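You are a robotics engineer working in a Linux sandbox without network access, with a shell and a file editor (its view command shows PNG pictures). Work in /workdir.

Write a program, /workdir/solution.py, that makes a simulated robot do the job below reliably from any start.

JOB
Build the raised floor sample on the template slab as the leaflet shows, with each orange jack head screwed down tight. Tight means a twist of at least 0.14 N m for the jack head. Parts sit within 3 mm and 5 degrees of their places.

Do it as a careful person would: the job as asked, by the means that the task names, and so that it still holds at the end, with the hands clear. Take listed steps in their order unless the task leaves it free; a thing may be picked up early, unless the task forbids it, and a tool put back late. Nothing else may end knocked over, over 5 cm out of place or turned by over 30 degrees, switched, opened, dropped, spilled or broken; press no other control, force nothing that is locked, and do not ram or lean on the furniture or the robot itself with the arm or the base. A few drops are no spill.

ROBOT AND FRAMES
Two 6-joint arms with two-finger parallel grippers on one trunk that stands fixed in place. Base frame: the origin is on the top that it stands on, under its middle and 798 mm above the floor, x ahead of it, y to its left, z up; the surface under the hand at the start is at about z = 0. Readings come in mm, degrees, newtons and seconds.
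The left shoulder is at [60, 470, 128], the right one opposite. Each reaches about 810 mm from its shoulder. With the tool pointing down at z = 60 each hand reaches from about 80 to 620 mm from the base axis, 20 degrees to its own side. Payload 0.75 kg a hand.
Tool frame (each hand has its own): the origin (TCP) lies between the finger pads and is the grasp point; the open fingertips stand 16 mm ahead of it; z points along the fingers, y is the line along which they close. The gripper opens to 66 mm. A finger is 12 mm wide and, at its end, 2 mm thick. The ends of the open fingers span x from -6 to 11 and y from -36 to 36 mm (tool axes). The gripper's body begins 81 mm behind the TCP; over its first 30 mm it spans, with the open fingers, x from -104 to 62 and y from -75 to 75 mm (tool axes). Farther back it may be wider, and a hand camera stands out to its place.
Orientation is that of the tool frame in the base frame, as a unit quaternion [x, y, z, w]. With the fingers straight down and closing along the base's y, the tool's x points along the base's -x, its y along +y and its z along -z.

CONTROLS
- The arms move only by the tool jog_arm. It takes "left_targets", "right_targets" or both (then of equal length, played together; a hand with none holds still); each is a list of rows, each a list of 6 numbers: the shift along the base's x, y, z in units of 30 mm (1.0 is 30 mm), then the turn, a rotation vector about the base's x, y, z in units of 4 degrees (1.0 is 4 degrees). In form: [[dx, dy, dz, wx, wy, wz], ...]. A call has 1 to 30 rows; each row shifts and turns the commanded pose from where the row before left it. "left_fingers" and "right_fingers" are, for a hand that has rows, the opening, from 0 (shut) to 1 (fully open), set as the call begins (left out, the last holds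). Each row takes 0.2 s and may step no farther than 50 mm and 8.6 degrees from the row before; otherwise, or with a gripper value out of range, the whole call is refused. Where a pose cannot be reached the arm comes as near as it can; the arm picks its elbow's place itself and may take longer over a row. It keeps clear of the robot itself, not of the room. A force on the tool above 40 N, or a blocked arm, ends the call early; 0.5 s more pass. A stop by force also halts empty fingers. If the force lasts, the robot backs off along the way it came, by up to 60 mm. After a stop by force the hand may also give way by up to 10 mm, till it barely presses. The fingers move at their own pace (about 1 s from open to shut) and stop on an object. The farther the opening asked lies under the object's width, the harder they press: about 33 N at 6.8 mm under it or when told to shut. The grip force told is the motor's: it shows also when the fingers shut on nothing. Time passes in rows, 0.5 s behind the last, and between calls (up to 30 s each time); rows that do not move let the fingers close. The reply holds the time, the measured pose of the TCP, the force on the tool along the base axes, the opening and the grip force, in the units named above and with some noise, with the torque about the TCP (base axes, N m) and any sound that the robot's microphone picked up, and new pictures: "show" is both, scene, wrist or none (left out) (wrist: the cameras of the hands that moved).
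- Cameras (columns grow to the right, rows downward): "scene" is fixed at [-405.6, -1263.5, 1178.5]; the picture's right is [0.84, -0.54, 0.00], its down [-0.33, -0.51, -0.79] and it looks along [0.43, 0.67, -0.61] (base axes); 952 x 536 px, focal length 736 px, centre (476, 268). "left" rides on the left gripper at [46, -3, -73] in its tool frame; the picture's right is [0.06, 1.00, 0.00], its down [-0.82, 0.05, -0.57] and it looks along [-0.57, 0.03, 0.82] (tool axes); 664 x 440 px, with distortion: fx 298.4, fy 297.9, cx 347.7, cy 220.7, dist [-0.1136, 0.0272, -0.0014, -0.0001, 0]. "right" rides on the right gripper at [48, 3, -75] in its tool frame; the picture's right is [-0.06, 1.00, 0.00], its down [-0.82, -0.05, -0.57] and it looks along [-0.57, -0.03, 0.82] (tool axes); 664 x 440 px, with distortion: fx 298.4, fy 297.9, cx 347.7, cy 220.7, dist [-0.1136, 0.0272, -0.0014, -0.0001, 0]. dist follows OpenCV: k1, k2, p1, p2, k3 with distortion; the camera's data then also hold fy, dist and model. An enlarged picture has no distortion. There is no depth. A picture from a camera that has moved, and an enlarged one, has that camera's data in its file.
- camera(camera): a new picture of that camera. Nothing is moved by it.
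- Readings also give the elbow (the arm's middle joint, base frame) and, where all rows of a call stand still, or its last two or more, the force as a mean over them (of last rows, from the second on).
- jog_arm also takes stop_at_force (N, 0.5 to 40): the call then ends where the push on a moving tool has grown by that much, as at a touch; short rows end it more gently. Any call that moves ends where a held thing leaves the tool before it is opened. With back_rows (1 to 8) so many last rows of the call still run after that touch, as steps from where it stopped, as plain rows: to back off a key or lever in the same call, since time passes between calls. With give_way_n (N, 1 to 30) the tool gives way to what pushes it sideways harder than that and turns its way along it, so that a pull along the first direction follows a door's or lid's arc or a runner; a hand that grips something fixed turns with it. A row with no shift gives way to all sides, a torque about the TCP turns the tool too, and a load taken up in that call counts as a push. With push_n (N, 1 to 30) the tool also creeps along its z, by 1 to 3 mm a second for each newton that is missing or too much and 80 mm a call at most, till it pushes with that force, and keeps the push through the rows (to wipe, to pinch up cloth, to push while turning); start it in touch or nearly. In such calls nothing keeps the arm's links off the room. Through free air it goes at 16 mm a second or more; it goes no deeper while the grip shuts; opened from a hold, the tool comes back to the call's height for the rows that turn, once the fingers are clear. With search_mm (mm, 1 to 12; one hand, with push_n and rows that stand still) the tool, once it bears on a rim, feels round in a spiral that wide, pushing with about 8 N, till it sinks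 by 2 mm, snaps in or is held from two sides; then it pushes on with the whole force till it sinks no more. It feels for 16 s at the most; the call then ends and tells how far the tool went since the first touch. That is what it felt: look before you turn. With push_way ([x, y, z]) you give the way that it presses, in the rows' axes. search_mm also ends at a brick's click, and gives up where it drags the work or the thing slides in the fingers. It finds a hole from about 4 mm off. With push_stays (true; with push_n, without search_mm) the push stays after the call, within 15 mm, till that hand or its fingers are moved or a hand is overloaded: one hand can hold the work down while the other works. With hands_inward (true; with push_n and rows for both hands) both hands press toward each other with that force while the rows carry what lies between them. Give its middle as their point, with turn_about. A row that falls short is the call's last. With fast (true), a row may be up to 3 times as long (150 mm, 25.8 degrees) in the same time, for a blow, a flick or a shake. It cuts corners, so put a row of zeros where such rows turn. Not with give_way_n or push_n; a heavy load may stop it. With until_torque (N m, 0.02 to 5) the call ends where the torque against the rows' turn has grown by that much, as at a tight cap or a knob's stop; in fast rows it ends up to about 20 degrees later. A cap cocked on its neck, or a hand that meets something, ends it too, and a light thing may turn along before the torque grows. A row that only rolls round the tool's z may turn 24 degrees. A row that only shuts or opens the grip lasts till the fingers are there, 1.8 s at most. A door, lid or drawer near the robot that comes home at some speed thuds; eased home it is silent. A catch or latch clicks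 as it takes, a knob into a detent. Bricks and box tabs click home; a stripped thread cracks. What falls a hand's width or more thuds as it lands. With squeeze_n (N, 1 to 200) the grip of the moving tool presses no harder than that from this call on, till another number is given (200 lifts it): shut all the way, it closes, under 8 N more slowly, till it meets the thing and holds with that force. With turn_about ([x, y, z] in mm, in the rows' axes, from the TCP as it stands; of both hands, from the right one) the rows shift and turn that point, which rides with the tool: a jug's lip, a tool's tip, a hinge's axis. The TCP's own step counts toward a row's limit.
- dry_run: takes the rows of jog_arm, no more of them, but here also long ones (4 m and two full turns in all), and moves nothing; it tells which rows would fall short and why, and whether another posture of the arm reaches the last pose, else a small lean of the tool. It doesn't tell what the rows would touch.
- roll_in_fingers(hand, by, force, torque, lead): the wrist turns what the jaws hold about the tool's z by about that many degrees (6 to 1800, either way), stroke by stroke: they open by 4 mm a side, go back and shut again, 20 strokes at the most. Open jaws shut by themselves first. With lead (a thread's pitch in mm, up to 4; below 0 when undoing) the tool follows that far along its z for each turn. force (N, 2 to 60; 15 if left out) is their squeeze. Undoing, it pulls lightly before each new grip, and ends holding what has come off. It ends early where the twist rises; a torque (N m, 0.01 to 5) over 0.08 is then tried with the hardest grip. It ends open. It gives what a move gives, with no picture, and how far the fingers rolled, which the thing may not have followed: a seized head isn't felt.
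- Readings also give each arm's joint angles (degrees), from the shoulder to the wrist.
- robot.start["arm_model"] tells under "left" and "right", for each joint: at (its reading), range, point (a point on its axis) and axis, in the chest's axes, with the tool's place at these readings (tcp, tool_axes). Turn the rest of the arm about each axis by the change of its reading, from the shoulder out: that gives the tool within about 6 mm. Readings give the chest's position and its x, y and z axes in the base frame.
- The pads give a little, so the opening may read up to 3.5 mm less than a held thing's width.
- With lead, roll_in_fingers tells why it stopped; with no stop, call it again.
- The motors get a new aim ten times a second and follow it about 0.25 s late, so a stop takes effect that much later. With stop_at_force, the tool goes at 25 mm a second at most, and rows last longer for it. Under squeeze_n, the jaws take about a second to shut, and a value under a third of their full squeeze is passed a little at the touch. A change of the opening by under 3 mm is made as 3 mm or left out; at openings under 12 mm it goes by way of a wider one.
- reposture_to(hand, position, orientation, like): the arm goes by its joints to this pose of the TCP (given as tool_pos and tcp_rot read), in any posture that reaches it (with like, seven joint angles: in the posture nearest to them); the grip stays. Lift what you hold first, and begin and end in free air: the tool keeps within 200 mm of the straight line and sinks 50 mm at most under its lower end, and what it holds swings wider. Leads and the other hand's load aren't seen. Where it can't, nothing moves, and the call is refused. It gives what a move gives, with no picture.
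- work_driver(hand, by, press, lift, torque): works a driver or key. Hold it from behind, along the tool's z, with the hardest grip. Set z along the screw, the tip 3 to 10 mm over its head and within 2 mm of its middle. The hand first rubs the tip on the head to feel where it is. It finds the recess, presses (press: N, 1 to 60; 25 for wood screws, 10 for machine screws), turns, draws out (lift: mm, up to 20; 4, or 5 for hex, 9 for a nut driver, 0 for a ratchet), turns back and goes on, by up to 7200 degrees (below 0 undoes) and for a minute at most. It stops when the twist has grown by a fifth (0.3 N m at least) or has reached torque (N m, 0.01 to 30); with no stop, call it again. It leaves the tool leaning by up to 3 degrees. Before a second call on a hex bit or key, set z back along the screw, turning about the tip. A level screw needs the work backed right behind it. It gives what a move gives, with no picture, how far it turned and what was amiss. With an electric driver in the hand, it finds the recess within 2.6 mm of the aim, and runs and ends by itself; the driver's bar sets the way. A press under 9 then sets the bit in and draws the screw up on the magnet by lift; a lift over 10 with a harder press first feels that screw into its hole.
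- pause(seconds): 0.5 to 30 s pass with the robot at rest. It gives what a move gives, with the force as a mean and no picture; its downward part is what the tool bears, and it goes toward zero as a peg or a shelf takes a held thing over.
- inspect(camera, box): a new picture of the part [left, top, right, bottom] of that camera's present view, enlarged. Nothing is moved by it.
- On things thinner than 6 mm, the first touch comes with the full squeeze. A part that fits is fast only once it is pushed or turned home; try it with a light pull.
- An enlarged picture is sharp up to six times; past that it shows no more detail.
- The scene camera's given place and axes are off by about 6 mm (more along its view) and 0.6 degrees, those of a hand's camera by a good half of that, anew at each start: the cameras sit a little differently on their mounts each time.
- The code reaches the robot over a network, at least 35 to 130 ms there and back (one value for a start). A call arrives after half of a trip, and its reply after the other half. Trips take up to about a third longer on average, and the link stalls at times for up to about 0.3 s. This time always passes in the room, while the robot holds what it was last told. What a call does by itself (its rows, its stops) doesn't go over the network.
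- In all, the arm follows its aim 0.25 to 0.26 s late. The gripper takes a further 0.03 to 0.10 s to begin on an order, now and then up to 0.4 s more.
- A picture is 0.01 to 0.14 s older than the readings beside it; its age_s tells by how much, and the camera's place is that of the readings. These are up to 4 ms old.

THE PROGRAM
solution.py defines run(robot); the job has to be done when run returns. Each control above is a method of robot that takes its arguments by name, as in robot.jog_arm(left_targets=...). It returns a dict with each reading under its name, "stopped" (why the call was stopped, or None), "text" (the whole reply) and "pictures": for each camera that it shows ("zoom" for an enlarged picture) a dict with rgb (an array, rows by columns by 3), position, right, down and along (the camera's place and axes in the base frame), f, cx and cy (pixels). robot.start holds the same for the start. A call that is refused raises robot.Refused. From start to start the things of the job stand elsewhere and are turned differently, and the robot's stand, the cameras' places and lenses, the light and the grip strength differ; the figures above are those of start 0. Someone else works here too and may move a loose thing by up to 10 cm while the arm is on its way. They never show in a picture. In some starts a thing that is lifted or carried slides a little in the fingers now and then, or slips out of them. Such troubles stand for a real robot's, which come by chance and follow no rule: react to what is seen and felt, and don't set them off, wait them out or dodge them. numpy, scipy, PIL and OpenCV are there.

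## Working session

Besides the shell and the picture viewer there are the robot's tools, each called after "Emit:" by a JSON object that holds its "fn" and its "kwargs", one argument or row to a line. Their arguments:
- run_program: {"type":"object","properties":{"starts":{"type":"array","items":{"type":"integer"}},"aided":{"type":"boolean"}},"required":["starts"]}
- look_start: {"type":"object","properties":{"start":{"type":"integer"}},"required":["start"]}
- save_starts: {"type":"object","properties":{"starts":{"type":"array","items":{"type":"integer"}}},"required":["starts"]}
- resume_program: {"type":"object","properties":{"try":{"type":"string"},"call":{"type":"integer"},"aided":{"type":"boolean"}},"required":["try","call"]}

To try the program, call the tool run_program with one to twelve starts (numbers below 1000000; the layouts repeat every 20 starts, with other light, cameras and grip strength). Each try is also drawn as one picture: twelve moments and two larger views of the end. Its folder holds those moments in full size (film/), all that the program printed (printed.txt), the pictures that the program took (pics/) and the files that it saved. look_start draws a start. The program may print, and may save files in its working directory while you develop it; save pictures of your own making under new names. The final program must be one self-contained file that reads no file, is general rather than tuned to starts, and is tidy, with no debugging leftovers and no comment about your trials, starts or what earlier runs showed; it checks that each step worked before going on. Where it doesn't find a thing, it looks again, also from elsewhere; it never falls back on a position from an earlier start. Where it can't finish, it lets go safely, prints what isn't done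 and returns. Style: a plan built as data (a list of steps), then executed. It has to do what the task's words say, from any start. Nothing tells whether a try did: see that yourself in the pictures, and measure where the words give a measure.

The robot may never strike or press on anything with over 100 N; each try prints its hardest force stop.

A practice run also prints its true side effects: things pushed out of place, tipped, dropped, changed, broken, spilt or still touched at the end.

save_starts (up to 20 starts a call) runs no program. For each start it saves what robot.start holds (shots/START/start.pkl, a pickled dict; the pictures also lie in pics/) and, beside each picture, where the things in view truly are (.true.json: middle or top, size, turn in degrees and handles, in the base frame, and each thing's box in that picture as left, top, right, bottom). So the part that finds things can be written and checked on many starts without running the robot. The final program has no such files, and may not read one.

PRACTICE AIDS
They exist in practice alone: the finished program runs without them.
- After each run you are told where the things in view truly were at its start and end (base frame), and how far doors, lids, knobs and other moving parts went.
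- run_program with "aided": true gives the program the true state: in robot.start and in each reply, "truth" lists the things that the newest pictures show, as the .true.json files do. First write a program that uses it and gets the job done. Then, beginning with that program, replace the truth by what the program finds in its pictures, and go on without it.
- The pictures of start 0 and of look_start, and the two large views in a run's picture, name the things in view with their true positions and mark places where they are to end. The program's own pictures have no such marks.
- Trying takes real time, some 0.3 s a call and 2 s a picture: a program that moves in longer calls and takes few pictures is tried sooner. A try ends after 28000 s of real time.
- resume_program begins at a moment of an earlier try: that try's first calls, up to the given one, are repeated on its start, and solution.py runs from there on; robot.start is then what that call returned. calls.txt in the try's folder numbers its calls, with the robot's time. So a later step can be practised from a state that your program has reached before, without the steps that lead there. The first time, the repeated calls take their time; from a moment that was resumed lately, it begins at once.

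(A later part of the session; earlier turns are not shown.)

View /workdir/v_a.png

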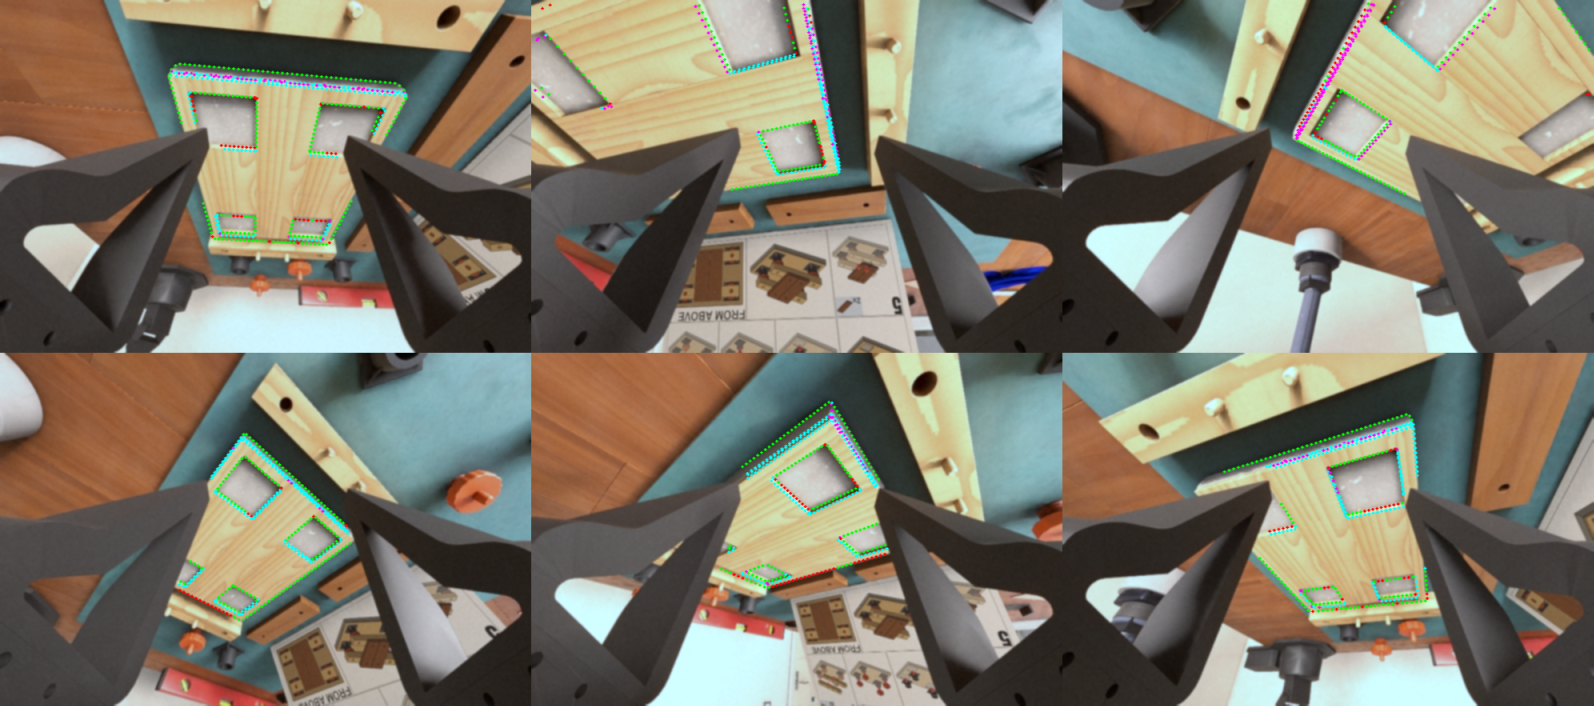

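```bash
cd /workdir && wc -l src/*.py && cat src/a_geom.py src/b_solid.py
```

```text
   96 src/a_geom.py
  103 src/b_solid.py
  107 src/c_parts.py
  181 src/d_fit.py
  158 src/d_search.py
  309 src/e_arm.py
  130 src/f_site.py
  183 src/g_plan.py
  439 src/h_job.py
 1706 total
"""Builds the raised floor sample: feet into the slab, heads into the feet, battens, floorboards.

The hand cameras do the measuring. Solid models of the parts are fitted to the edges in their
pictures; the slab serves as the gauge against which each arm's readings are corrected.
Lengths are in mm, angles in degrees, poses are 4 x 4 matrices in the base frame.
"""
import itertools
from dataclasses import dataclass

import cv2
import numpy as np
from numpy.linalg import inv
from scipy import ndimage
from scipy.optimize import least_squares, linear_sum_assignment
from scipy.spatial import ConvexHull
from scipy.spatial.transform import Rotation


class Mishap(Exception):
    """A step did not go as it should; it may be tried again."""


# ---------------------------------------------------------------- poses

UP = np.array([0.0, 0.0, 1.0])


def rot(vector):
    """Rotation matrix of a rotation vector in degrees."""
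    return cv2.Rodrigues(np.radians(np.array(vector, float)))[0]


def rotvec(matrix):
    return np.degrees(Rotation.from_matrix(matrix[:3, :3]).as_rotvec())


def pose(position=(0, 0, 0), rotation=np.eye(3)):
    result = np.eye(4)
    result[:3, :3], result[:3, 3] = rotation, position
    return result


def flat(x, y, z, yaw=0.0):
    return pose((x, y, z), rot((0, 0, yaw)))


def apply(T, points):
    return np.asarray(points, float) @ T[:3, :3].T + T[:3, 3]


def shifted(T, offset):
    return pose(T[:3, 3] + offset, T[:3, :3])


def raised(T, height):
    return shifted(T, UP * height)


def motion(step, pivot):
    """The shift step[:3] together with the turn step[3:] about the pivot."""
    R = rot(step[3:])
    return pose(pivot + step[:3] - R @ pivot, R)


def nudged(T, step):
    return motion(step, T[:3, 3]) @ T


def difference(A, B):
    """The shift and the turn that lead from pose B to pose A."""
    return np.r_[A[:3, 3] - B[:3, 3], rotvec(A[:3, :3] @ B[:3, :3].T)]


def norm(vector):
    return float(np.linalg.norm(vector))


def unit(vectors):
    return vectors / np.maximum(np.linalg.norm(vectors, axis=-1, keepdims=True), 1e-9)


def heading_of(vector):
    return float(np.degrees(np.arctan2(vector[1], vector[0])))


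def yaw_of(T):
    return heading_of(T[:, 0])


def tilt_of(T):
    return float(np.degrees(np.arccos(np.clip(T[2, 2], -1, 1))))


def wrap(angle, period=360.0):
    return (angle + period / 2) % period - period / 2


# ---------------------------------------------------------------- solid models

PINE, CONCRETE, TEAL, BENCH, ORANGE, WALNUT, BLACK, HOLE, FINGER, UNKNOWN = range(10)
COLOURS = np.array([(205, 168, 112), (150, 142, 135), (75, 115, 110), (140, 80, 45), (215, 85, 40),
                    (145, 88, 52), (42, 41, 43), (28, 20, 12), (36, 33, 32), (100, 100, 100)], float)


class Block:
    """A convex solid, given by its corners."""

    def __init__(self, corners, material, edges=True):
        self.corners = corners = np.asarray(corners, float)
        hull = ConvexHull(corners)
        planes = np.unique(hull.equations.round(5) + 0.0, axis=0)
        self.normals, self.offsets, self.material = planes[:, :3], planes[:, 3], material
        self.centre = (corners.min(0) + corners.max(0)) / 2
        self.radius = np.linalg.norm(corners - self.centre, axis=1).max()
        on = np.abs(corners @ self.normals.T + self.offsets) < 0.01
        self.lines = [(corners[i], corners[j]) for i, j in itertools.combinations(hull.vertices, 2)
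                      if edges and (on[i] & on[j]).sum() >= 2]

    def hit(self, eye, rays):
        """Distance along each ray to the surface (inf for a miss), and the normal there."""
        slope = rays @ self.normals.T
        t = -(self.normals @ eye + self.offsets) / np.where(np.abs(slope) < 1e-9, 1e-9, slope)
        enter = np.where(slope <= -1e-9, t, -np.inf)
        near, far = enter.max(1), np.where(slope > -1e-9, t, np.inf).min(1)
        return np.where((near < far) & (near > 0), near, np.inf), self.normals[enter.argmax(1)]

    def outline(self, eye, pitch):
        return [line_samples(a, b, eye, pitch) for a, b in self.lines]


class Round:
    """An upright cylinder."""

    def __init__(self, x, y, r, z0, z1, material, edges=True):
        self.axis, self.r, self.z, self.material, self.edges = np.array([x, y], float), r, (z0, z1), material, edges
        self.centre, self.radius = np.array([x, y, (z0 + z1) / 2]), np.hypot(r, (z1 - z0) / 2)
        self.corners = np.array([(x + r * np.cos(a), y + r * np.sin(a), z) for a in np.arange(16) * np.pi / 8
                                 for z in self.z])

    def hit(self, eye, rays):
        o, d = eye[:2] - self.axis, rays[:, :2]
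        a, b = np.maximum((d * d).sum(1), 1e-12), d @ o
        square = b * b - a * (o @ o - self.r ** 2)
        root = np.sqrt(np.maximum(square, 0))
        ends = (np.array(self.z) - eye[2]) / np.where(np.abs(rays[:, 2:]) < 1e-9, 1e-9, rays[:, 2:])
        side, cap = (-b - root) / a, ends.min(1)
        near, far = np.maximum(side, cap), np.minimum((-b + root) / a, ends.max(1))
        radial = np.c_[(o + side[:, None] * d) / self.r, np.zeros(len(d))]
        normal = np.where((side > cap)[:, None], radial, -np.sign(rays[:, 2:]) * UP)
        return np.where((square > 0) & (near < far) & (near > 0), near, np.inf), normal

    def outline(self, eye, pitch):
        if not self.edges:
            return []
        count = int(np.clip(2 * np.pi * self.r / (pitch * norm(eye - self.centre)), 16, 160))
        angle = np.arange(count) * 2 * np.pi / count
        ring, along = np.c_[np.cos(angle), np.sin(angle)], np.c_[-np.sin(angle), np.cos(angle), np.zeros(count)]
        tall = self.z[1] - self.z[0] > 1
        curves = [(np.c_[self.axis + self.r * ring, np.full(count, z)], along) for z in self.z[0 if tall else 1:]]
        o = eye[:2] - self.axis
        if tall and norm(o) > self.r:
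            for side in (-1, 1):
                a = np.arctan2(o[1], o[0]) + side * np.arccos(self.r / norm(o))
                foot = self.axis + self.r * np.array([np.cos(a), np.sin(a)])
                curves.append(line_samples(np.r_[foot, self.z[0]], np.r_[foot, self.z[1]], eye, pitch))
        return curves


def box(x, y, z, material, edges=True):
    return Block(list(itertools.product(x, y, z)), material, edges)


def line_samples(a, b, eye, pitch):
    """Points on a line, evenly spread as seen from the eye, and its direction at each."""
    da, db = norm(a - eye), norm(b - eye)
    count = int(np.clip(norm((a - eye) / da - (b - eye) / db) / pitch + 0.5, 0, 300))
    s = (np.arange(count) + 0.5) / max(count, 1)
    s = s * da / (s * da + (1 - s) * db)
    return a + s[:, None] * (b - a), np.tile(unit(b - a), (count, 1))


def cast(scene, eye, rays):
    """What each unit ray meets first in a list of (solids, pose): distance, material, normal, list index."""
    depth, material = np.full(len(rays), np.inf), np.full(len(rays), UNKNOWN)
    normal, owner = np.zeros((len(rays), 3)), np.full(len(rays), -1)
    for index, (solids, T) in enumerate(scene):
        local_eye, local_rays = apply(inv(T), eye), rays @ T[:3, :3]
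        for solid in solids:
            to = solid.centre - local_eye
            clear = to @ to - solid.radius ** 2
            some = np.flatnonzero(local_rays @ to > np.sqrt(clear)) if clear > 0 else np.arange(len(rays))
            if len(some):
                t, n = solid.hit(local_eye, local_rays[some])
                nearer = t < depth[some]
                some = some[nearer]
                depth[some], material[some], owner[some] = t[nearer], solid.material, index
                normal[some] = n[nearer] @ T[:3, :3].T
    return depth, material, normal, owner
```

```bash
cd /workdir && cat src/c_parts.py src/d_fit.py
```

```text
# Each model stands on z = 0 with its long side along x; the slab's origin is the middle of its top.
POCKETS = [(x, y) for x in (-60.0, 60.0) for y in (-95.0, 95.0)]
POCKET_DEPTH, POCKET_HALF, SLAB_HEIGHT, MAT_HEIGHT = 6.0, 30.65, 26.0, 9.0
FINGERTIP = np.array([4.1, 0.0, 15.7])


def lattice(x, y, z):
    return np.array(list(itertools.product(*(np.linspace(a, b, 1 + int(np.ceil((b - a) / 14))) for a, b in (x, y, z)))))


def slab_solids(length=138.9, width=103.85):
    xs = np.array([-width, -60 - POCKET_HALF, -60 + POCKET_HALF, 60 - POCKET_HALF, 60 + POCKET_HALF, width])
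    ys = np.array([-length, -95 - POCKET_HALF, -95 + POCKET_HALF, 95 - POCKET_HALF, 95 + POCKET_HALF, length])
    z = (-POCKET_DEPTH, 0)
    return ([box((-105, 105), (-140, 140), (-SLAB_HEIGHT, -POCKET_DEPTH), CONCRETE)]
            + [box(x, (-length, length), z, PINE) for x in xs.reshape(3, 2)]
            + [box(x, y, z, PINE) for x in xs[1:5].reshape(2, 2) for y in ys.reshape(3, 2)])


def hole(x, r, z):
    return Round(x, 0, r, z - 0.05, z + 0.02, HOLE)


def finger_wedges(opening, length, margin=0.0, taper=0.265):
    """The ends of both fingers in the tool frame, grown by the margin."""
    return [Block([(x, side * (opening / 2 + y), FINGERTIP[2] + margin - back) for back in (0, length)
                   for x in (FINGERTIP[0] - 4.9 - 0.17 * back - margin, FINGERTIP[0] + 4.9 + 0.255 * back + margin)
                   for y in (-margin, 1.85 + taper * back + margin)], FINGER) for side in (-1, 1)]


def finger_cover(opening, margin=2.0):
    """Solids that cover all that the hand's camera sees of the fingers."""
    return finger_wedges(opening, 84, margin) + [
        Block([(x + margin, side * (opening / 2 + y), z) for y in (-margin, 30)
               for x, z in ((18, -30), (27, -42), (35, -54), (31, -68), (0, -68))], FINGER) for side in (-1, 1)]


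@dataclass(eq=False)
class Kind:
    """A kind of thing: how it looks, how it may lie, how it is held and how it joins the others."""
    name: str
    solids: list
    material: int
    symmetry: float             # a turn about its own z that leaves it as it was
    face: float                 # the height of its broadest outline
    tumbles: tuple = ()         # turns that bring it from upright into its other resting poses
    width: float = 0.0          # between the fingers
    hold: float = 0.0           # the height at which it is taken ...
    pad: tuple = (0, 0, 0)      # ... by this point of the fingers
    offsets: tuple = ((0, 0),)  # how far from its middle, and how much higher, it may be taken
    lean: float = 45.0          # how far the hand may lean over it
    steady: float = 10.0        # the tilt from which it falls back on its base
    depth: float = 0.0          # how far it slides into its seat
    push: float = 3.5           # the force at which it counts as down
    drop: float = 2.0           # how much of that may be left when the fingers open
    slack: float = 15.0         # how much wider they open then
    sockets: tuple = ((0, 0, 0),)   # its points that come to lie on pegs of the layer below
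    pegs: tuple = ()

    def __post_init__(self):
        self.corners = np.vstack([solid.corners for solid in self.solids])
        self.middle = (self.corners.min(0) + self.corners.max(0)) / 2
        self.core = np.vstack([self.middle + 0.35 * (self.corners - self.middle), self.middle])
        self.bulk = lattice(*zip(self.corners.min(0), self.corners.max(0)))
        self.radius = np.linalg.norm(self.corners - self.middle, axis=1).max()
        self.turns = [flat(0, 0, 0, yaw) for yaw in np.arange(0, 360, self.symmetry)]
        self.round, self.long = self.symmetry < 90, self.symmetry > 90

    def resting(self, tumble=(0, 0, 0), yaw=0.0):
        """Its pose when it lies on z = 0 with its middle over the origin."""
        R = rot((0, 0, yaw)) @ rot(tumble)
        return pose(np.r_[-(R @ self.middle)[:2], -(self.corners @ R[2]).min()], R)

    def like(self, T, other):
        """Of the poses that look the same as T, the one turned most like the other."""
        R = T[:3, :3].T @ other[:3, :3]
        angle = np.degrees(np.arctan2(R[1, 0] - R[0, 1], R[0, 0] + R[1, 1]))
        return T @ flat(0, 0, 0, angle if self.round else angle - wrap(angle, self.symmetry))


SLAB = Kind("slab", slab_solids(), PINE, symmetry=180, face=SLAB_HEIGHT,
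            pegs=tuple((x, y, -POCKET_DEPTH) for x, y in POCKETS))
FOOT = Kind("jack foot", [box((-30, 30), (-30, 30), (0, 4), BLACK), Round(0, 0, 21, 4, 39.8, BLACK),
                          hole(0, 15.2, 39.8)],
            BLACK, symmetry=90, face=10, tumbles=((0, 104, 0),),
            width=41, hold=26, steady=35, depth=POCKET_DEPTH, pegs=((0, 0, 33),))
HEAD = Kind("jack head", [Round(0, 0, r, z0, z1, ORANGE) for r, z0, z1 in
                          ((13.3, 1, 20.5), (26.1, 20.5, 33), (25.1, 33, 34), (6, 34, 48), (4, 51.9, 52))],
            ORANGE, symmetry=30, face=28, tumbles=((0, 57, 0), (0, 90, 0), (0, 138, 0)),
            width=51.5, hold=27, depth=7, drop=2.5, pegs=((0, 0, 34),))
BATTEN = Kind("batten", [box((-125, 125), (-18, 18), (0, 29.6), PINE), hole(-95, 6.75, 29.6), hole(95, 6.75, 29.6),
                         Round(-28.5, 0, 4, 29.6, 42.6, PINE, False), Round(28.5, 0, 4, 29.6, 42.6, PINE, False)],
              PINE, symmetry=180, face=22, tumbles=((90, 0, 0), (137, 0, 0)), steady=42,
              width=35.5, hold=17, pad=(2, 0, 4), offsets=((0, 0), (-15, 0), (-45, 0), (0, 14)), lean=30,
              depth=18, push=7, drop=3, sockets=((-95, 0, 0), (95, 0, 0)), pegs=((-28.5, 0, 30), (28.5, 0, 30)))
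BOARD = Kind("floorboard", [box((-88, 88), (-27.5, 27.5), (0, 14.6), WALNUT),
                            hole(-60, 4.4, 14.6), hole(60, 4.4, 14.6)],
             WALNUT, symmetry=180, face=12, steady=60,
             width=54, hold=11, pad=(4, 0, 12), offsets=((0, 0), (-15, 0), (-30, 0), (-45, 0), (-60, 0)), lean=38,
             depth=14, push=5, drop=10, slack=7, sockets=((-60, 0, 0), (60, 0, 0)))
LAYERS = [SLAB, FOOT, HEAD, BATTEN, BOARD]
THREAD_PITCH, THREAD_LENGTH = 4.0, 12.4

# What the slab lies on and the leaflet that stands behind it, in the slab's frame.
GROUND = [box((-150, 450), (-430, 430), (-35, -26), TEAL), box((-400, 900), (-700, 900), (-60, -35), BENCH, False)]
LEAFLET = [box((243 + 0.4 * z, 440), (-210, 210), (-26, z - 6), UNKNOWN, False) for z in range(0, 260, 20)]

# ---------------------------------------------------------------- fitting models to pictures


def redness(rgb):
    """Of a warm colour, 1 if it is reddish and 0 if it is yellowish; neither shade nor glare changes it."""
    r, g, b = np.moveaxis(rgb, -1, 0)
    return np.clip(5 - 10 * (g - b) / np.maximum(r - b, 1), 0, 1)


def tone(rgb):
    """Colour as two log ratios, which shade hardly changes, and a lightly weighted log brightness.

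    Light that bleaches a reddish face is taken off first, and the red that the camera has cut is put back.
    """
    (r, g, b), reddish = np.moveaxis(rgb, -1, 0), redness(rgb)
    r = r + reddish * np.maximum(r - 200, 0) ** 2 / 40
    glare = reddish * np.maximum(np.minimum(r - 150, (b - 0.19 * r) / 0.81), 0)
    r, g, b = np.log(np.maximum([r, g, b] - glare, 0) + 14.0)
    return np.stack([r - g, b - g, 0.25 * np.log(rgb + 14.0).mean(-1)], -1)


TONES = tone(COLOURS)


class View:
    """A picture without distortion, and the pose T of its camera."""

    def __init__(self, picture, gains=1.0):
        self.f, self.centre = picture["f"], np.array([picture["cx"], picture["cy"]]) - 0.5
        axes = np.c_[picture["right"], picture["down"], picture["along"]]
        self.T = pose(picture["position"], Rotation.from_matrix(axes).as_matrix())
        self.image = cv2.GaussianBlur((picture["rgb"] * gains).astype(np.float32), (0, 0), 1.0)
        self.size = np.array(self.image.shape[1::-1])
        self.blind = []

    @property
    def eye(self):
        return self.T[:3, 3]

    def project(self, points):
        local = apply(inv(self.T), points)
        return self.centre + self.f * local[..., :2] / np.maximum(local[..., 2:], 1e-3)

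    def rays(self, pixels):
        xy = (np.asarray(pixels, float) - self.centre) / self.f
        return unit(np.concatenate([xy, np.ones_like(xy[..., :1])], -1)) @ self.T[:3, :3].T

    def on_level(self, pixels, z):
        rays = self.rays(pixels)
        return self.eye + rays * (z - self.eye[2]) / np.minimum(rays[..., 2:], -1e-3)

    def inside(self, pixels, margin=4):
        return ((pixels > margin) & (pixels < self.size - 1 - margin)).all(-1)

    def sample(self, pixels):
        grid = pixels.astype(np.float32)
        colours = cv2.remap(self.image, grid[..., 0], grid[..., 1], cv2.INTER_CUBIC, borderMode=cv2.BORDER_REPLICATE)
        return np.maximum(colours, 0)

    def hidden(self, pixels):
        """Which pixels the hand covers; its solids are kept in the camera's frame."""
        return cast([(solids, self.T @ T) for solids, T in self.blind], self.eye, self.rays(pixels))[3] >= 0


@dataclass
class Edges:
    """Points where a model should show an edge in a view, and the edges found across each of them."""
    view: View
    points: np.ndarray
    across: np.ndarray
    start: np.ndarray
    worth: np.ndarray
    offsets: np.ndarray
    merits: np.ndarray


def find_edges(view, bodies, others, reach, spacing):
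    """Look up to reach pixels to either side of every visible edge of the bodies."""
    points, along = [np.zeros((0, 3))], [np.zeros((0, 3))]
    for solids, T in bodies:
        eye = apply(inv(T), view.eye)
        for solid in solids:
            for p, d in solid.outline(eye, spacing / view.f):
                points.append(apply(T, p))
                along.append(d @ T[:3, :3].T)
    points, along = np.vstack(points), np.vstack(along)
    pixels = view.project(points)
    keep = view.inside(pixels) & ((points - view.eye) @ view.T[:3, 2] > 20)
    points, along, pixels = points[keep], along[keep], pixels[keep]
    along = unit(view.project(points + 0.1 * along) - pixels)
    across = np.c_[-along[:, 1], along[:, 0]]
    distance = np.linalg.norm(points - view.eye, axis=1)
    sides = [cast(bodies + others, view.eye, view.rays(pixels + s * across)) for s in (-0.2, 0.2, -2.5, 2.5)]
    (d0, m0, n0, _), (d1, m1, n1, _) = sides[:2]
    near = 0.5 + 4 * np.sqrt(distance / view.f)
    keep = (np.abs(np.minimum(d0, d1) - distance) < near) & ~view.hidden(pixels)
    with np.errstate(invalid="ignore"):
        keep &= (m0 != m1) | ((n0 * n1).sum(1) < 0.7) | (np.abs(d0 - d1) > near)
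    alone = np.all([(a[1] == b[1]) & ((a[2] * b[2]).sum(1) > 0.5) for a, b in zip(sides[:2], sides[2:])], axis=0)
    if not keep.any():
        return None
    points, pixels, along, across, m0, m1, alone = (a[keep] for a in (points, pixels, along, across, m0, m1, alone))
    span = np.arange(-int(reach) - 4, int(reach) + 5)
    line = pixels[:, None] + span[:, None] * across[:, None]
    profile = sum(view.sample(line + s * along[:, None]) for s in (-2.0, 0.0, 2.0)) / 3
    slope = np.linalg.norm(profile[:, 2:] - profile[:, :-2], axis=2)
    before, here, after = slope[:, 1:-3], slope[:, 2:-2], slope[:, 3:-1]
    peak = (here >= before) & (here > after) & view.inside(line[:, 3:-3], 2)
    offsets = span[3:-3] + 0.5 * (before - after) / np.minimum(before - 2 * here + after, -1e-6) * peak
    tones = tone(profile)
    change = tones[:, 6:] - tones[:, :-6]
    wanted = TONES[m1] - TONES[m0]
    contrast = np.linalg.norm(wanted, axis=1)
    agreement = np.maximum((change * unit(wanted)[:, None]).sum(2), 0)
    coloured = (np.minimum(agreement / np.minimum(0.5 * contrast + 1e-6, 0.25)[:, None], 1)
                * agreement / (np.linalg.norm(change, axis=2) + 1e-6))
    crease = (contrast < 0.13) | (m0 == UNKNOWN) | (m1 == UNKNOWN)
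    strength = here / (here + 0.04 * profile[:, 3:-3].mean(2) + 3)
    merits = peak * strength ** 2 * np.where(crease[:, None], 0.4, coloured)
    best = np.argsort(-merits, axis=1)[:, :5]
    return Edges(view, points, across, pixels, np.where(crease, 0.4, 1.0) * np.where(alone, 1.0, 0.15),
                 np.take_along_axis(offsets, best, 1), np.take_along_axis(merits, best, 1))


def edge_terms(edges, M, pivot, width):
    """For the model moved by M: each point's way to its edge, the trust in it and its derivative."""
    view, points = edges.view, apply(M, edges.points)
    pixels = view.project(points)
    ways = edges.offsets - ((pixels - edges.start) * edges.across).sum(1)[:, None]
    weights = edges.merits * np.exp(-0.5 * (ways / width) ** 2)
    total = weights.sum(1)
    way = (weights * ways).sum(1) / (total + 1e-12)
    gradient = np.c_[view.f * edges.across, -((pixels - view.centre) * edges.across).sum(1)] @ view.T[:3, :3].T
    gradient /= ((points - view.eye) @ view.T[:3, 2])[:, None]
    return way, total / (total + 0.12), np.c_[gradient, np.radians(np.cross(points - pivot, gradient))]


@dataclass
class Fit:
    """The motion that lays a model on the pictures, and how well they bear it out."""
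    M: np.ndarray
    support: float
    count: float
    information: np.ndarray


def fit(views, bodies, others, spread, pivot, reach, spacing=6.0):
    """Move the bodies as one, within the given spread (shifts, then turns about the pivot), onto their edges.

    reach is how far from its place in the pictures the model may start, in mm at the bodies.
    """
    prior = np.diag(1.0 / np.square(spread))
    M, found, information = np.eye(4), [], np.zeros((6, 6))
    scales = [view.f / norm(view.eye - bodies[0][1][:3, 3]) for view in views]
    widest = max(reach * max(scales), 4.0)
    stages = max(2, int(np.ceil(np.log(widest / 1.5) / np.log(3))))
    ladder = np.geomspace(widest, 1.5, stages + 1)
    for wide, narrow in zip(ladder, ladder[1:]):
        moved = [(solids, M @ T) for solids, T in bodies]
        found = [(find_edges(view, moved, others, max(1.3 * wide * scale / max(scales), 4), spacing), scale)
                 for view, scale in zip(views, scales)]
        found = [(edges, scale / max(scales)) for edges, scale in found if edges]
        if not found:
            return Fit(M, 0.0, 0.0, information)
        further = np.eye(4)
        for width in np.geomspace(0.7 * wide, 0.6 * narrow, 7):
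            centre = apply(further @ M, pivot)
            information, pull = np.zeros((6, 6)), np.zeros(6)
            for edges, share in found:
                own = max(width * share, 0.9)
                way, trust, J = edge_terms(edges, further, centre, own)
                weighted = J.T * trust * edges.worth / (1.5 * own) ** 2
                information, pull = information + weighted @ J, pull + weighted @ way
            so_far = np.r_[centre - pivot, rotvec(further @ M)]
            further = motion(np.linalg.solve(information + prior, pull - prior @ so_far), centre) @ further
        M = further @ M
    trust = np.concatenate([edge_terms(edges, further, pivot, 1.3)[1] for edges, _ in found])
    weight = np.concatenate([edges.worth for edges, _ in found])
    return Fit(M, float(trust @ weight / weight.sum()), float(trust @ weight), information)
```

```bash
cd /workdir && cat src/d_search.py src/f_site.py
```

```text
# ---------------------------------------------------------------- finding things in a picture

CELL = 2.5
LEANINGS = ((0, 15, 0), (0, 32, 0), (0, 50, 0), (28, 0, 0))
TABLE = np.array([(150.0, -720.0), (720.0, 720.0)])


def paint(canvas, low, points, value):
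    """Fill the outline of the points on a map whose first cell lies at low."""
    cells = np.round((points[:, 1::-1] - low[::-1]) / CELL * 8).astype(np.int32)
    cv2.fillConvexPoly(canvas, cv2.convexHull(cells), float(value), shift=3)


class Relief:
    """The heights of some bodies over the table, each grown sideways by the margin."""

    def __init__(self, bodies, margin=0.0):
        self.heights = np.zeros(((TABLE[1] - TABLE[0]) / CELL).astype(int), np.float32)
        for corners in sorted((apply(T, solid.corners) for solids, T in bodies for solid in solids),
                              key=lambda corners: corners[:, 2].max()):
            paint(self.heights, TABLE[0], corners, corners[:, 2].max())
        size = 2 * int(margin / CELL) + 1
        self.heights = cv2.dilate(self.heights, cv2.getStructuringElement(cv2.MORPH_ELLIPSE, (size, size)))
        self.levels = np.unique(self.heights)

    def under(self, points):
        cells = np.clip(np.round((points[..., :2] - TABLE[0]) / CELL), 0, np.array(self.heights.shape) - 1).astype(int)
        return self.heights[cells[..., 0], cells[..., 1]]

    def clearance(self, points):
        return float((points[..., 2] - self.under(points)).min())


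def evidence(view, material, known, ground, low, high, level):
    """A map of the view on a level: which way the colour comes nearer to the material's, and how near it is.

    It is blank where a known body is seen, and has no slope along the edges that the ground accounts for.
    """
    grid = np.stack(np.meshgrid(*(np.arange(a, b, CELL) for a, b in zip(low, high)), [level], indexing="ij"), -1)
    pixels = view.project(grid[:, :, 0])
    rgb = view.sample(np.clip(pixels, -1, 2000))
    unlike = np.linalg.norm(tone(rgb) - TONES[material], axis=2)
    if material == WALNUT:      # pine is near it in tone, but yellowish
        unlike += 0.25 * np.clip((rgb[..., 0] - rgb[..., 2]) / 30, 0, 1) * (1 - redness(rgb))
    slope = -np.dstack(np.gradient(cv2.GaussianBlur(unlike, (0, 0), 0.8)))
    slope /= np.linalg.norm(slope, axis=2, keepdims=True) + 0.02
    coarse = pixels[::2, ::2]
    free, behind = view.inside(coarse), np.full(coarse.shape[:2], UNKNOWN)
    _, behind[free], _, owner = cast(known + ground, view.eye, view.rays(coarse[free]))
    free[free] = ~view.hidden(coarse[free]) & ~np.isin(owner, range(len(known)))
    plain = ndimage.maximum_filter(behind, 3) == ndimage.minimum_filter(behind, 3)
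    masks = np.kron(np.dstack([free & plain, free & plain, free]), np.ones((2, 2, 1)))[:len(pixels), :pixels.shape[1]]
    return (np.dstack([slope, np.clip(1.5 - unlike / 0.4, -1, 1)]) * masks).astype(np.float32)


def stencil(kind, T, eye, level, centre, half):
    """What the evidence around the centre is like if a thing of the kind lies at T."""
    mask = np.zeros((2 * half + 1, 2 * half + 1), np.float32)
    for solid in kind.solids:
        rays = apply(T, solid.corners) - eye
        paint(mask, centre[:2] - half * CELL, eye + rays * (level - eye[2]) / rays[:, 2:], 1)
    slope = np.dstack(np.gradient(cv2.GaussianBlur(mask, (0, 0), 0.8)))
    return np.dstack([0.7 * slope / np.linalg.norm(slope, axis=2).sum(), 0.3 * mask / mask.sum()]).astype(np.float32)


@dataclass
class Find:
    """A pose at which a thing may lie, with how well its outline and its edges suit the picture."""
    kind: Kind
    T: np.ndarray
    likeness: float
    support: float = 0.0

    @property
    def middle(self):
        return apply(self.T, self.kind.middle)

    @property
    def score(self):
        return (self.likeness + self.support) / 2 - (0.05 if tilt_of(self.T) > 30 else 0.0)


def refit(view, kind, T, others, shift, turn, spin, reach):
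    """Fit one thing, starting from T; it may be shifted, tilted and spun by about so much."""
    spread = [shift] * 3 + [turn, turn, 0.01 if kind.round and tilt_of(T) < 20 else spin]
    found = fit([view], [(kind.solids, T)], others, spread, apply(T, kind.middle), reach, 4)
    return found.M @ T, found.support * min(found.count / 15, 1)


def likeliest(fits):
    return max(fits, key=lambda pair: pair[1])


def search(view, kind, known, ground, area, most, expected=None, least=0.45, floor=MAT_HEIGHT, askew=False):
    """Find things of a kind within the area, no lower than the floor; if askew, long ones may also lean.

    The known bodies are passed over; the ground bears things.
    """
    step = min(np.degrees(8 / kind.radius), 18)
    yaws = [0] if kind.round else np.arange(0, kind.symmetry - step / 2, step)
    half, play, level = int(1.3 * kind.radius / CELL) + 3, 8, floor + kind.face
    tumbles = kind.tumbles + LEANINGS * (askew and kind.long)
    rim = half + play
    field = evidence(view, kind.material, known, ground, area[0] - rim * CELL, area[1] + (rim + 1) * CELL, level)
    relief = Relief(known + ground)

    def place(cell):
        return np.r_[area[0] + CELL * cell, level]

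    def along_sight(point, z):
        return view.eye + (point - view.eye) * (z - view.eye[2]) / (point[2] - view.eye[2])

    def alighted(T, cell):
        """The resting pose T on the line of sight through the cell, as low as the things under it allow."""
        for z in np.unique(np.maximum(relief.levels, floor)):
            there = shifted(T, np.r_[along_sight(place(cell), z + apply(T, kind.middle)[2])[:2], z])
            core = apply(there, kind.core)
            if z > 130 or (relief.under(core) <= np.maximum(z, core[:, 2] - kind.middle[2])).all():
                break
        return there

    def scores(T, cell):
        patch = field[cell[0]:cell[0] + 2 * rim + 1, cell[1]:cell[1] + 2 * rim + 1]
        return cv2.matchTemplate(patch, stencil(kind, T, view.eye, level, place(cell), half), cv2.TM_CCORR)

    def matched(T, cell):
        table = scores(alighted(T, cell), cell)
        best = np.unravel_index(table.argmax(), table.shape)
        return Find(kind, alighted(T, cell + best - play), float(table.max()))

    def fitted(guess):
        T, support = refit(view, kind, guess.T, known + ground, 5, 3, 8, 9)
        cell = cell_of(T)
        return Find(kind, T, float(scores(T, cell)[play - 1:play + 2, play - 1:play + 2].max()), support)

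    def cell_of(T):
        cell = np.round((along_sight(apply(T, kind.middle), level)[:2] - area[0]) / CELL).astype(int)
        return np.clip(cell, 0, np.array(field.shape[:2]) - 2 * rim - 1)

    blurred = cv2.GaussianBlur(field, (0, 0), 1.0)
    rough = np.max([cv2.matchTemplate(blurred, stencil(kind, kind.resting(yaw=yaw), UP * 1e5, 0, np.zeros(3), half),
                                      cv2.TM_CCORR) for yaw in yaws], axis=0)[play:-play, play:-play]
    peaks = np.argwhere((rough == ndimage.maximum_filter(rough, int(1.2 * kind.radius / CELL))) & (rough > least / 2))
    finds = [] if expected is None else [fitted(Find(kind, expected, 0.0))]
    for cell in sorted(peaks, key=lambda cell: -rough[tuple(cell)])[:most]:
        ways = [[kind.resting(yaw=yaw) for yaw in yaws]]
        ways += [[kind.resting(tumble, yaw) for yaw in np.arange(0, 360, step)] for tumble in tumbles]
        tried = []
        for way in ways:
            guess = max((matched(T, cell) for T in way), key=lambda find: find.likeness)
            if guess.likeness > max([least] + [find.likeness - 0.03 for find in tried]):
                tried.append(fitted(guess))
            if guess.likeness < least - 0.15 or any(find.score > 0.75 for find in tried):
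                break
        finds += sorted(tried, key=lambda find: find.score)[-1:]
    return sorted(finds, key=lambda find: -find.score)


# ---------------------------------------------------------------- what is known of the table

FLOORS, BUILDING_AREA = (35.0, 75.0, 113.0), np.array([(-160.0, -195.0), (160.0, 195.0)])


@dataclass(eq=False)
class Part:
    kind: Kind
    T: np.ndarray
    sight: tuple = (0, 0, 0)    # the line along which it was last seen
    place: tuple = None         # where on the slab it sits, once it does
    way: "Way" = None           # how it got there

    @property
    def body(self):
        return self.kind.solids, self.T

    @property
    def middle(self):
        return apply(self.T, self.kind.middle)

    @property
    def toppled(self):
        return abs(self.T[2, 1]) > self.T[2, 2] if self.kind.long else tilt_of(self.T) > 25

    @property
    def width(self):
        """Between the fingers, as it lies."""
        return self.kind.solids[0].corners[:, 2].max() if self.kind.long and self.toppled else self.kind.width


def levelled(T, z):
    return flat(T[0, 3], T[1, 3], z, yaw_of(T))


class Site:
    """The slab, what is built on it and the parts that still lie about."""

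    def __init__(self, slab):
        self.slab, self.parts = Part(SLAB, slab, place=(0, 0, 0)), []
        self.ground, self.leaflet = (GROUND, slab), (LEAFLET, slab)
        self.failures = []      # poses of a hand at which the present step has failed
        self.phantoms = []      # points at which a part was sought in vain

    def loose(self, kind):
        return [part for part in self.parts if part.kind is kind and part.place is None]

    def strays(self, kind):
        """The loose parts that lie on the slab."""
        return [part for part in self.loose(kind) if (abs(apply(inv(self.slab.T), part.middle)[:2]) < (110, 145)).all()]

    def built(self):
        return [self.slab] + [part for part in self.parts if part.place is not None]

    def at(self, kind, place):
        return next((part for part in self.parts if part.kind is kind and part.place == place), None)

    def bodies(self, *without):
        return [self.ground, self.leaflet] + [part.body for part in [self.slab] + self.parts if part not in without]

    def seat(self, kind, place):
        """The pose for a part at a place: as drawn, but drawn toward where the pegs below it were seen."""
        below = LAYERS[:LAYERS.index(kind)]
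        height = sum(layer.pegs[0][2] for layer in below) - (THREAD_LENGTH if HEAD in below else 0)
        T = self.slab.T @ flat(place[0], place[1], height, place[2])
        pegs = np.vstack([apply(part.T, part.kind.pegs) for part in self.built() if part.kind is below[-1]])
        sockets = apply(T, kind.sockets)
        pegs = pegs[np.linalg.norm(pegs[None] - sockets[:, None], axis=2).argmin(1)]
        shift = np.clip(pegs - sockets, -2, 2) * (0.6, 0.6, 0.3)
        span, skew = sockets[-1] - sockets[0], shift[-1] - shift[0]
        spin = np.degrees(np.cross(span, skew)[2] / max(span @ span, 1))
        return nudged(T, np.r_[shift.mean(0), 0, 0, spin])

    def let_fall(self, part):
        """Guess where a part has come to lie that has left the fingers: straight below."""
        T = shifted(part.kind.resting(yaw=yaw_of(part.T)), part.middle * (1, 1, 0))
        part.T = raised(T, Relief(self.bodies(part)).under(apply(T, part.kind.core)).max())

    def locate(self, view, part):
        """Follow the slab, which may have slid; returns the correction that the view's pose needs near the part."""
        built = self.built()
        marks = [other for other in built if other is not part]

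        def fitted(start, spread, reach):
            bodies = [(mark.kind.solids, start @ mark.T) for mark in marks]
            found = fit([view], bodies, self.bodies(*marks), spread, part.middle, reach, 5)
            return found.M @ start, found.support * min(found.count / 25, 1)

        wide = [12, 12, 2, 0.3, 0.3, 4], 22
        M, support = fitted(np.eye(4), [2, 2, 1, 0.3, 0.3, 0.4], 5)
        if support < 0.58:
            M, support = likeliest([(M, support + 0.03), fitted(np.eye(4), *wide)])
        if support < 0.42:
            starts = (flat(x, y, 0) for x, y in itertools.product(range(-90, 91, 30), repeat=2))
            M, support = likeliest(fitted(start, *wide) for start in starts)
            if support < 0.62:
                raise Mishap("the slab isn't seen where it was")
        slide = levelled(M @ self.slab.T, self.slab.T[2, 3]) @ inv(self.slab.T)
        for other in built:
            other.T = slide @ other.T
        return slide @ inv(M)

    def search(self, view, kind, centre, half, most, sought=None):
        """Find parts of a kind around the centre, passing over the known ones save the one that is sought.

        After a failure they may lie anyhow, also on top of what is built.
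        """
        area = np.clip([centre[:2] - half, centre[:2] + half], *TABLE)
        others = [part for part in [self.slab] + self.parts if part is not sought]
        known = [part for part in others if part.place is None or part.kind.material == kind.material]
        ground = [self.ground] + [part.body for part in others if part not in known]
        masked, twins = [self.leaflet] + [part.body for part in known], [part for part in others if part.kind is kind]
        finds = search(view, kind, masked, ground, area, most, sought and sought.T, askew=bool(self.failures))
        area, relief = np.clip(area, *(self.slab.middle[:2] + BUILDING_AREA)), Relief(self.bodies(sought), 5.0)
        top = min(max(part.middle[2] for part in self.built()) + 30, view.eye[2] - 70)
        for floor in FLOORS:
            if self.failures and floor < top and np.ptp(area, axis=0).min() > 20:
                finds += [find for find in search(view, kind, masked, ground, area, 3, None, 0.3, floor, askew=True)
                          if relief.clearance(apply(find.T, kind.bulk)) < 8]
        return [find for find in finds
                if all(norm(np.cross(twin.middle - view.eye, unit(find.middle - view.eye))) > 0.6 * kind.width
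                       for twin in twins)]

    def credit(self, find):
        """How far a find is to be believed."""
        heights = Relief([part.body for part in self.parts]).under(apply(find.T, find.kind.core))
        taken = (heights > find.middle[2] - 4).mean() > 0.25
        return find.score - taken - 0.08 * sum(norm(point - find.middle) < 30 for point in self.phantoms)
```

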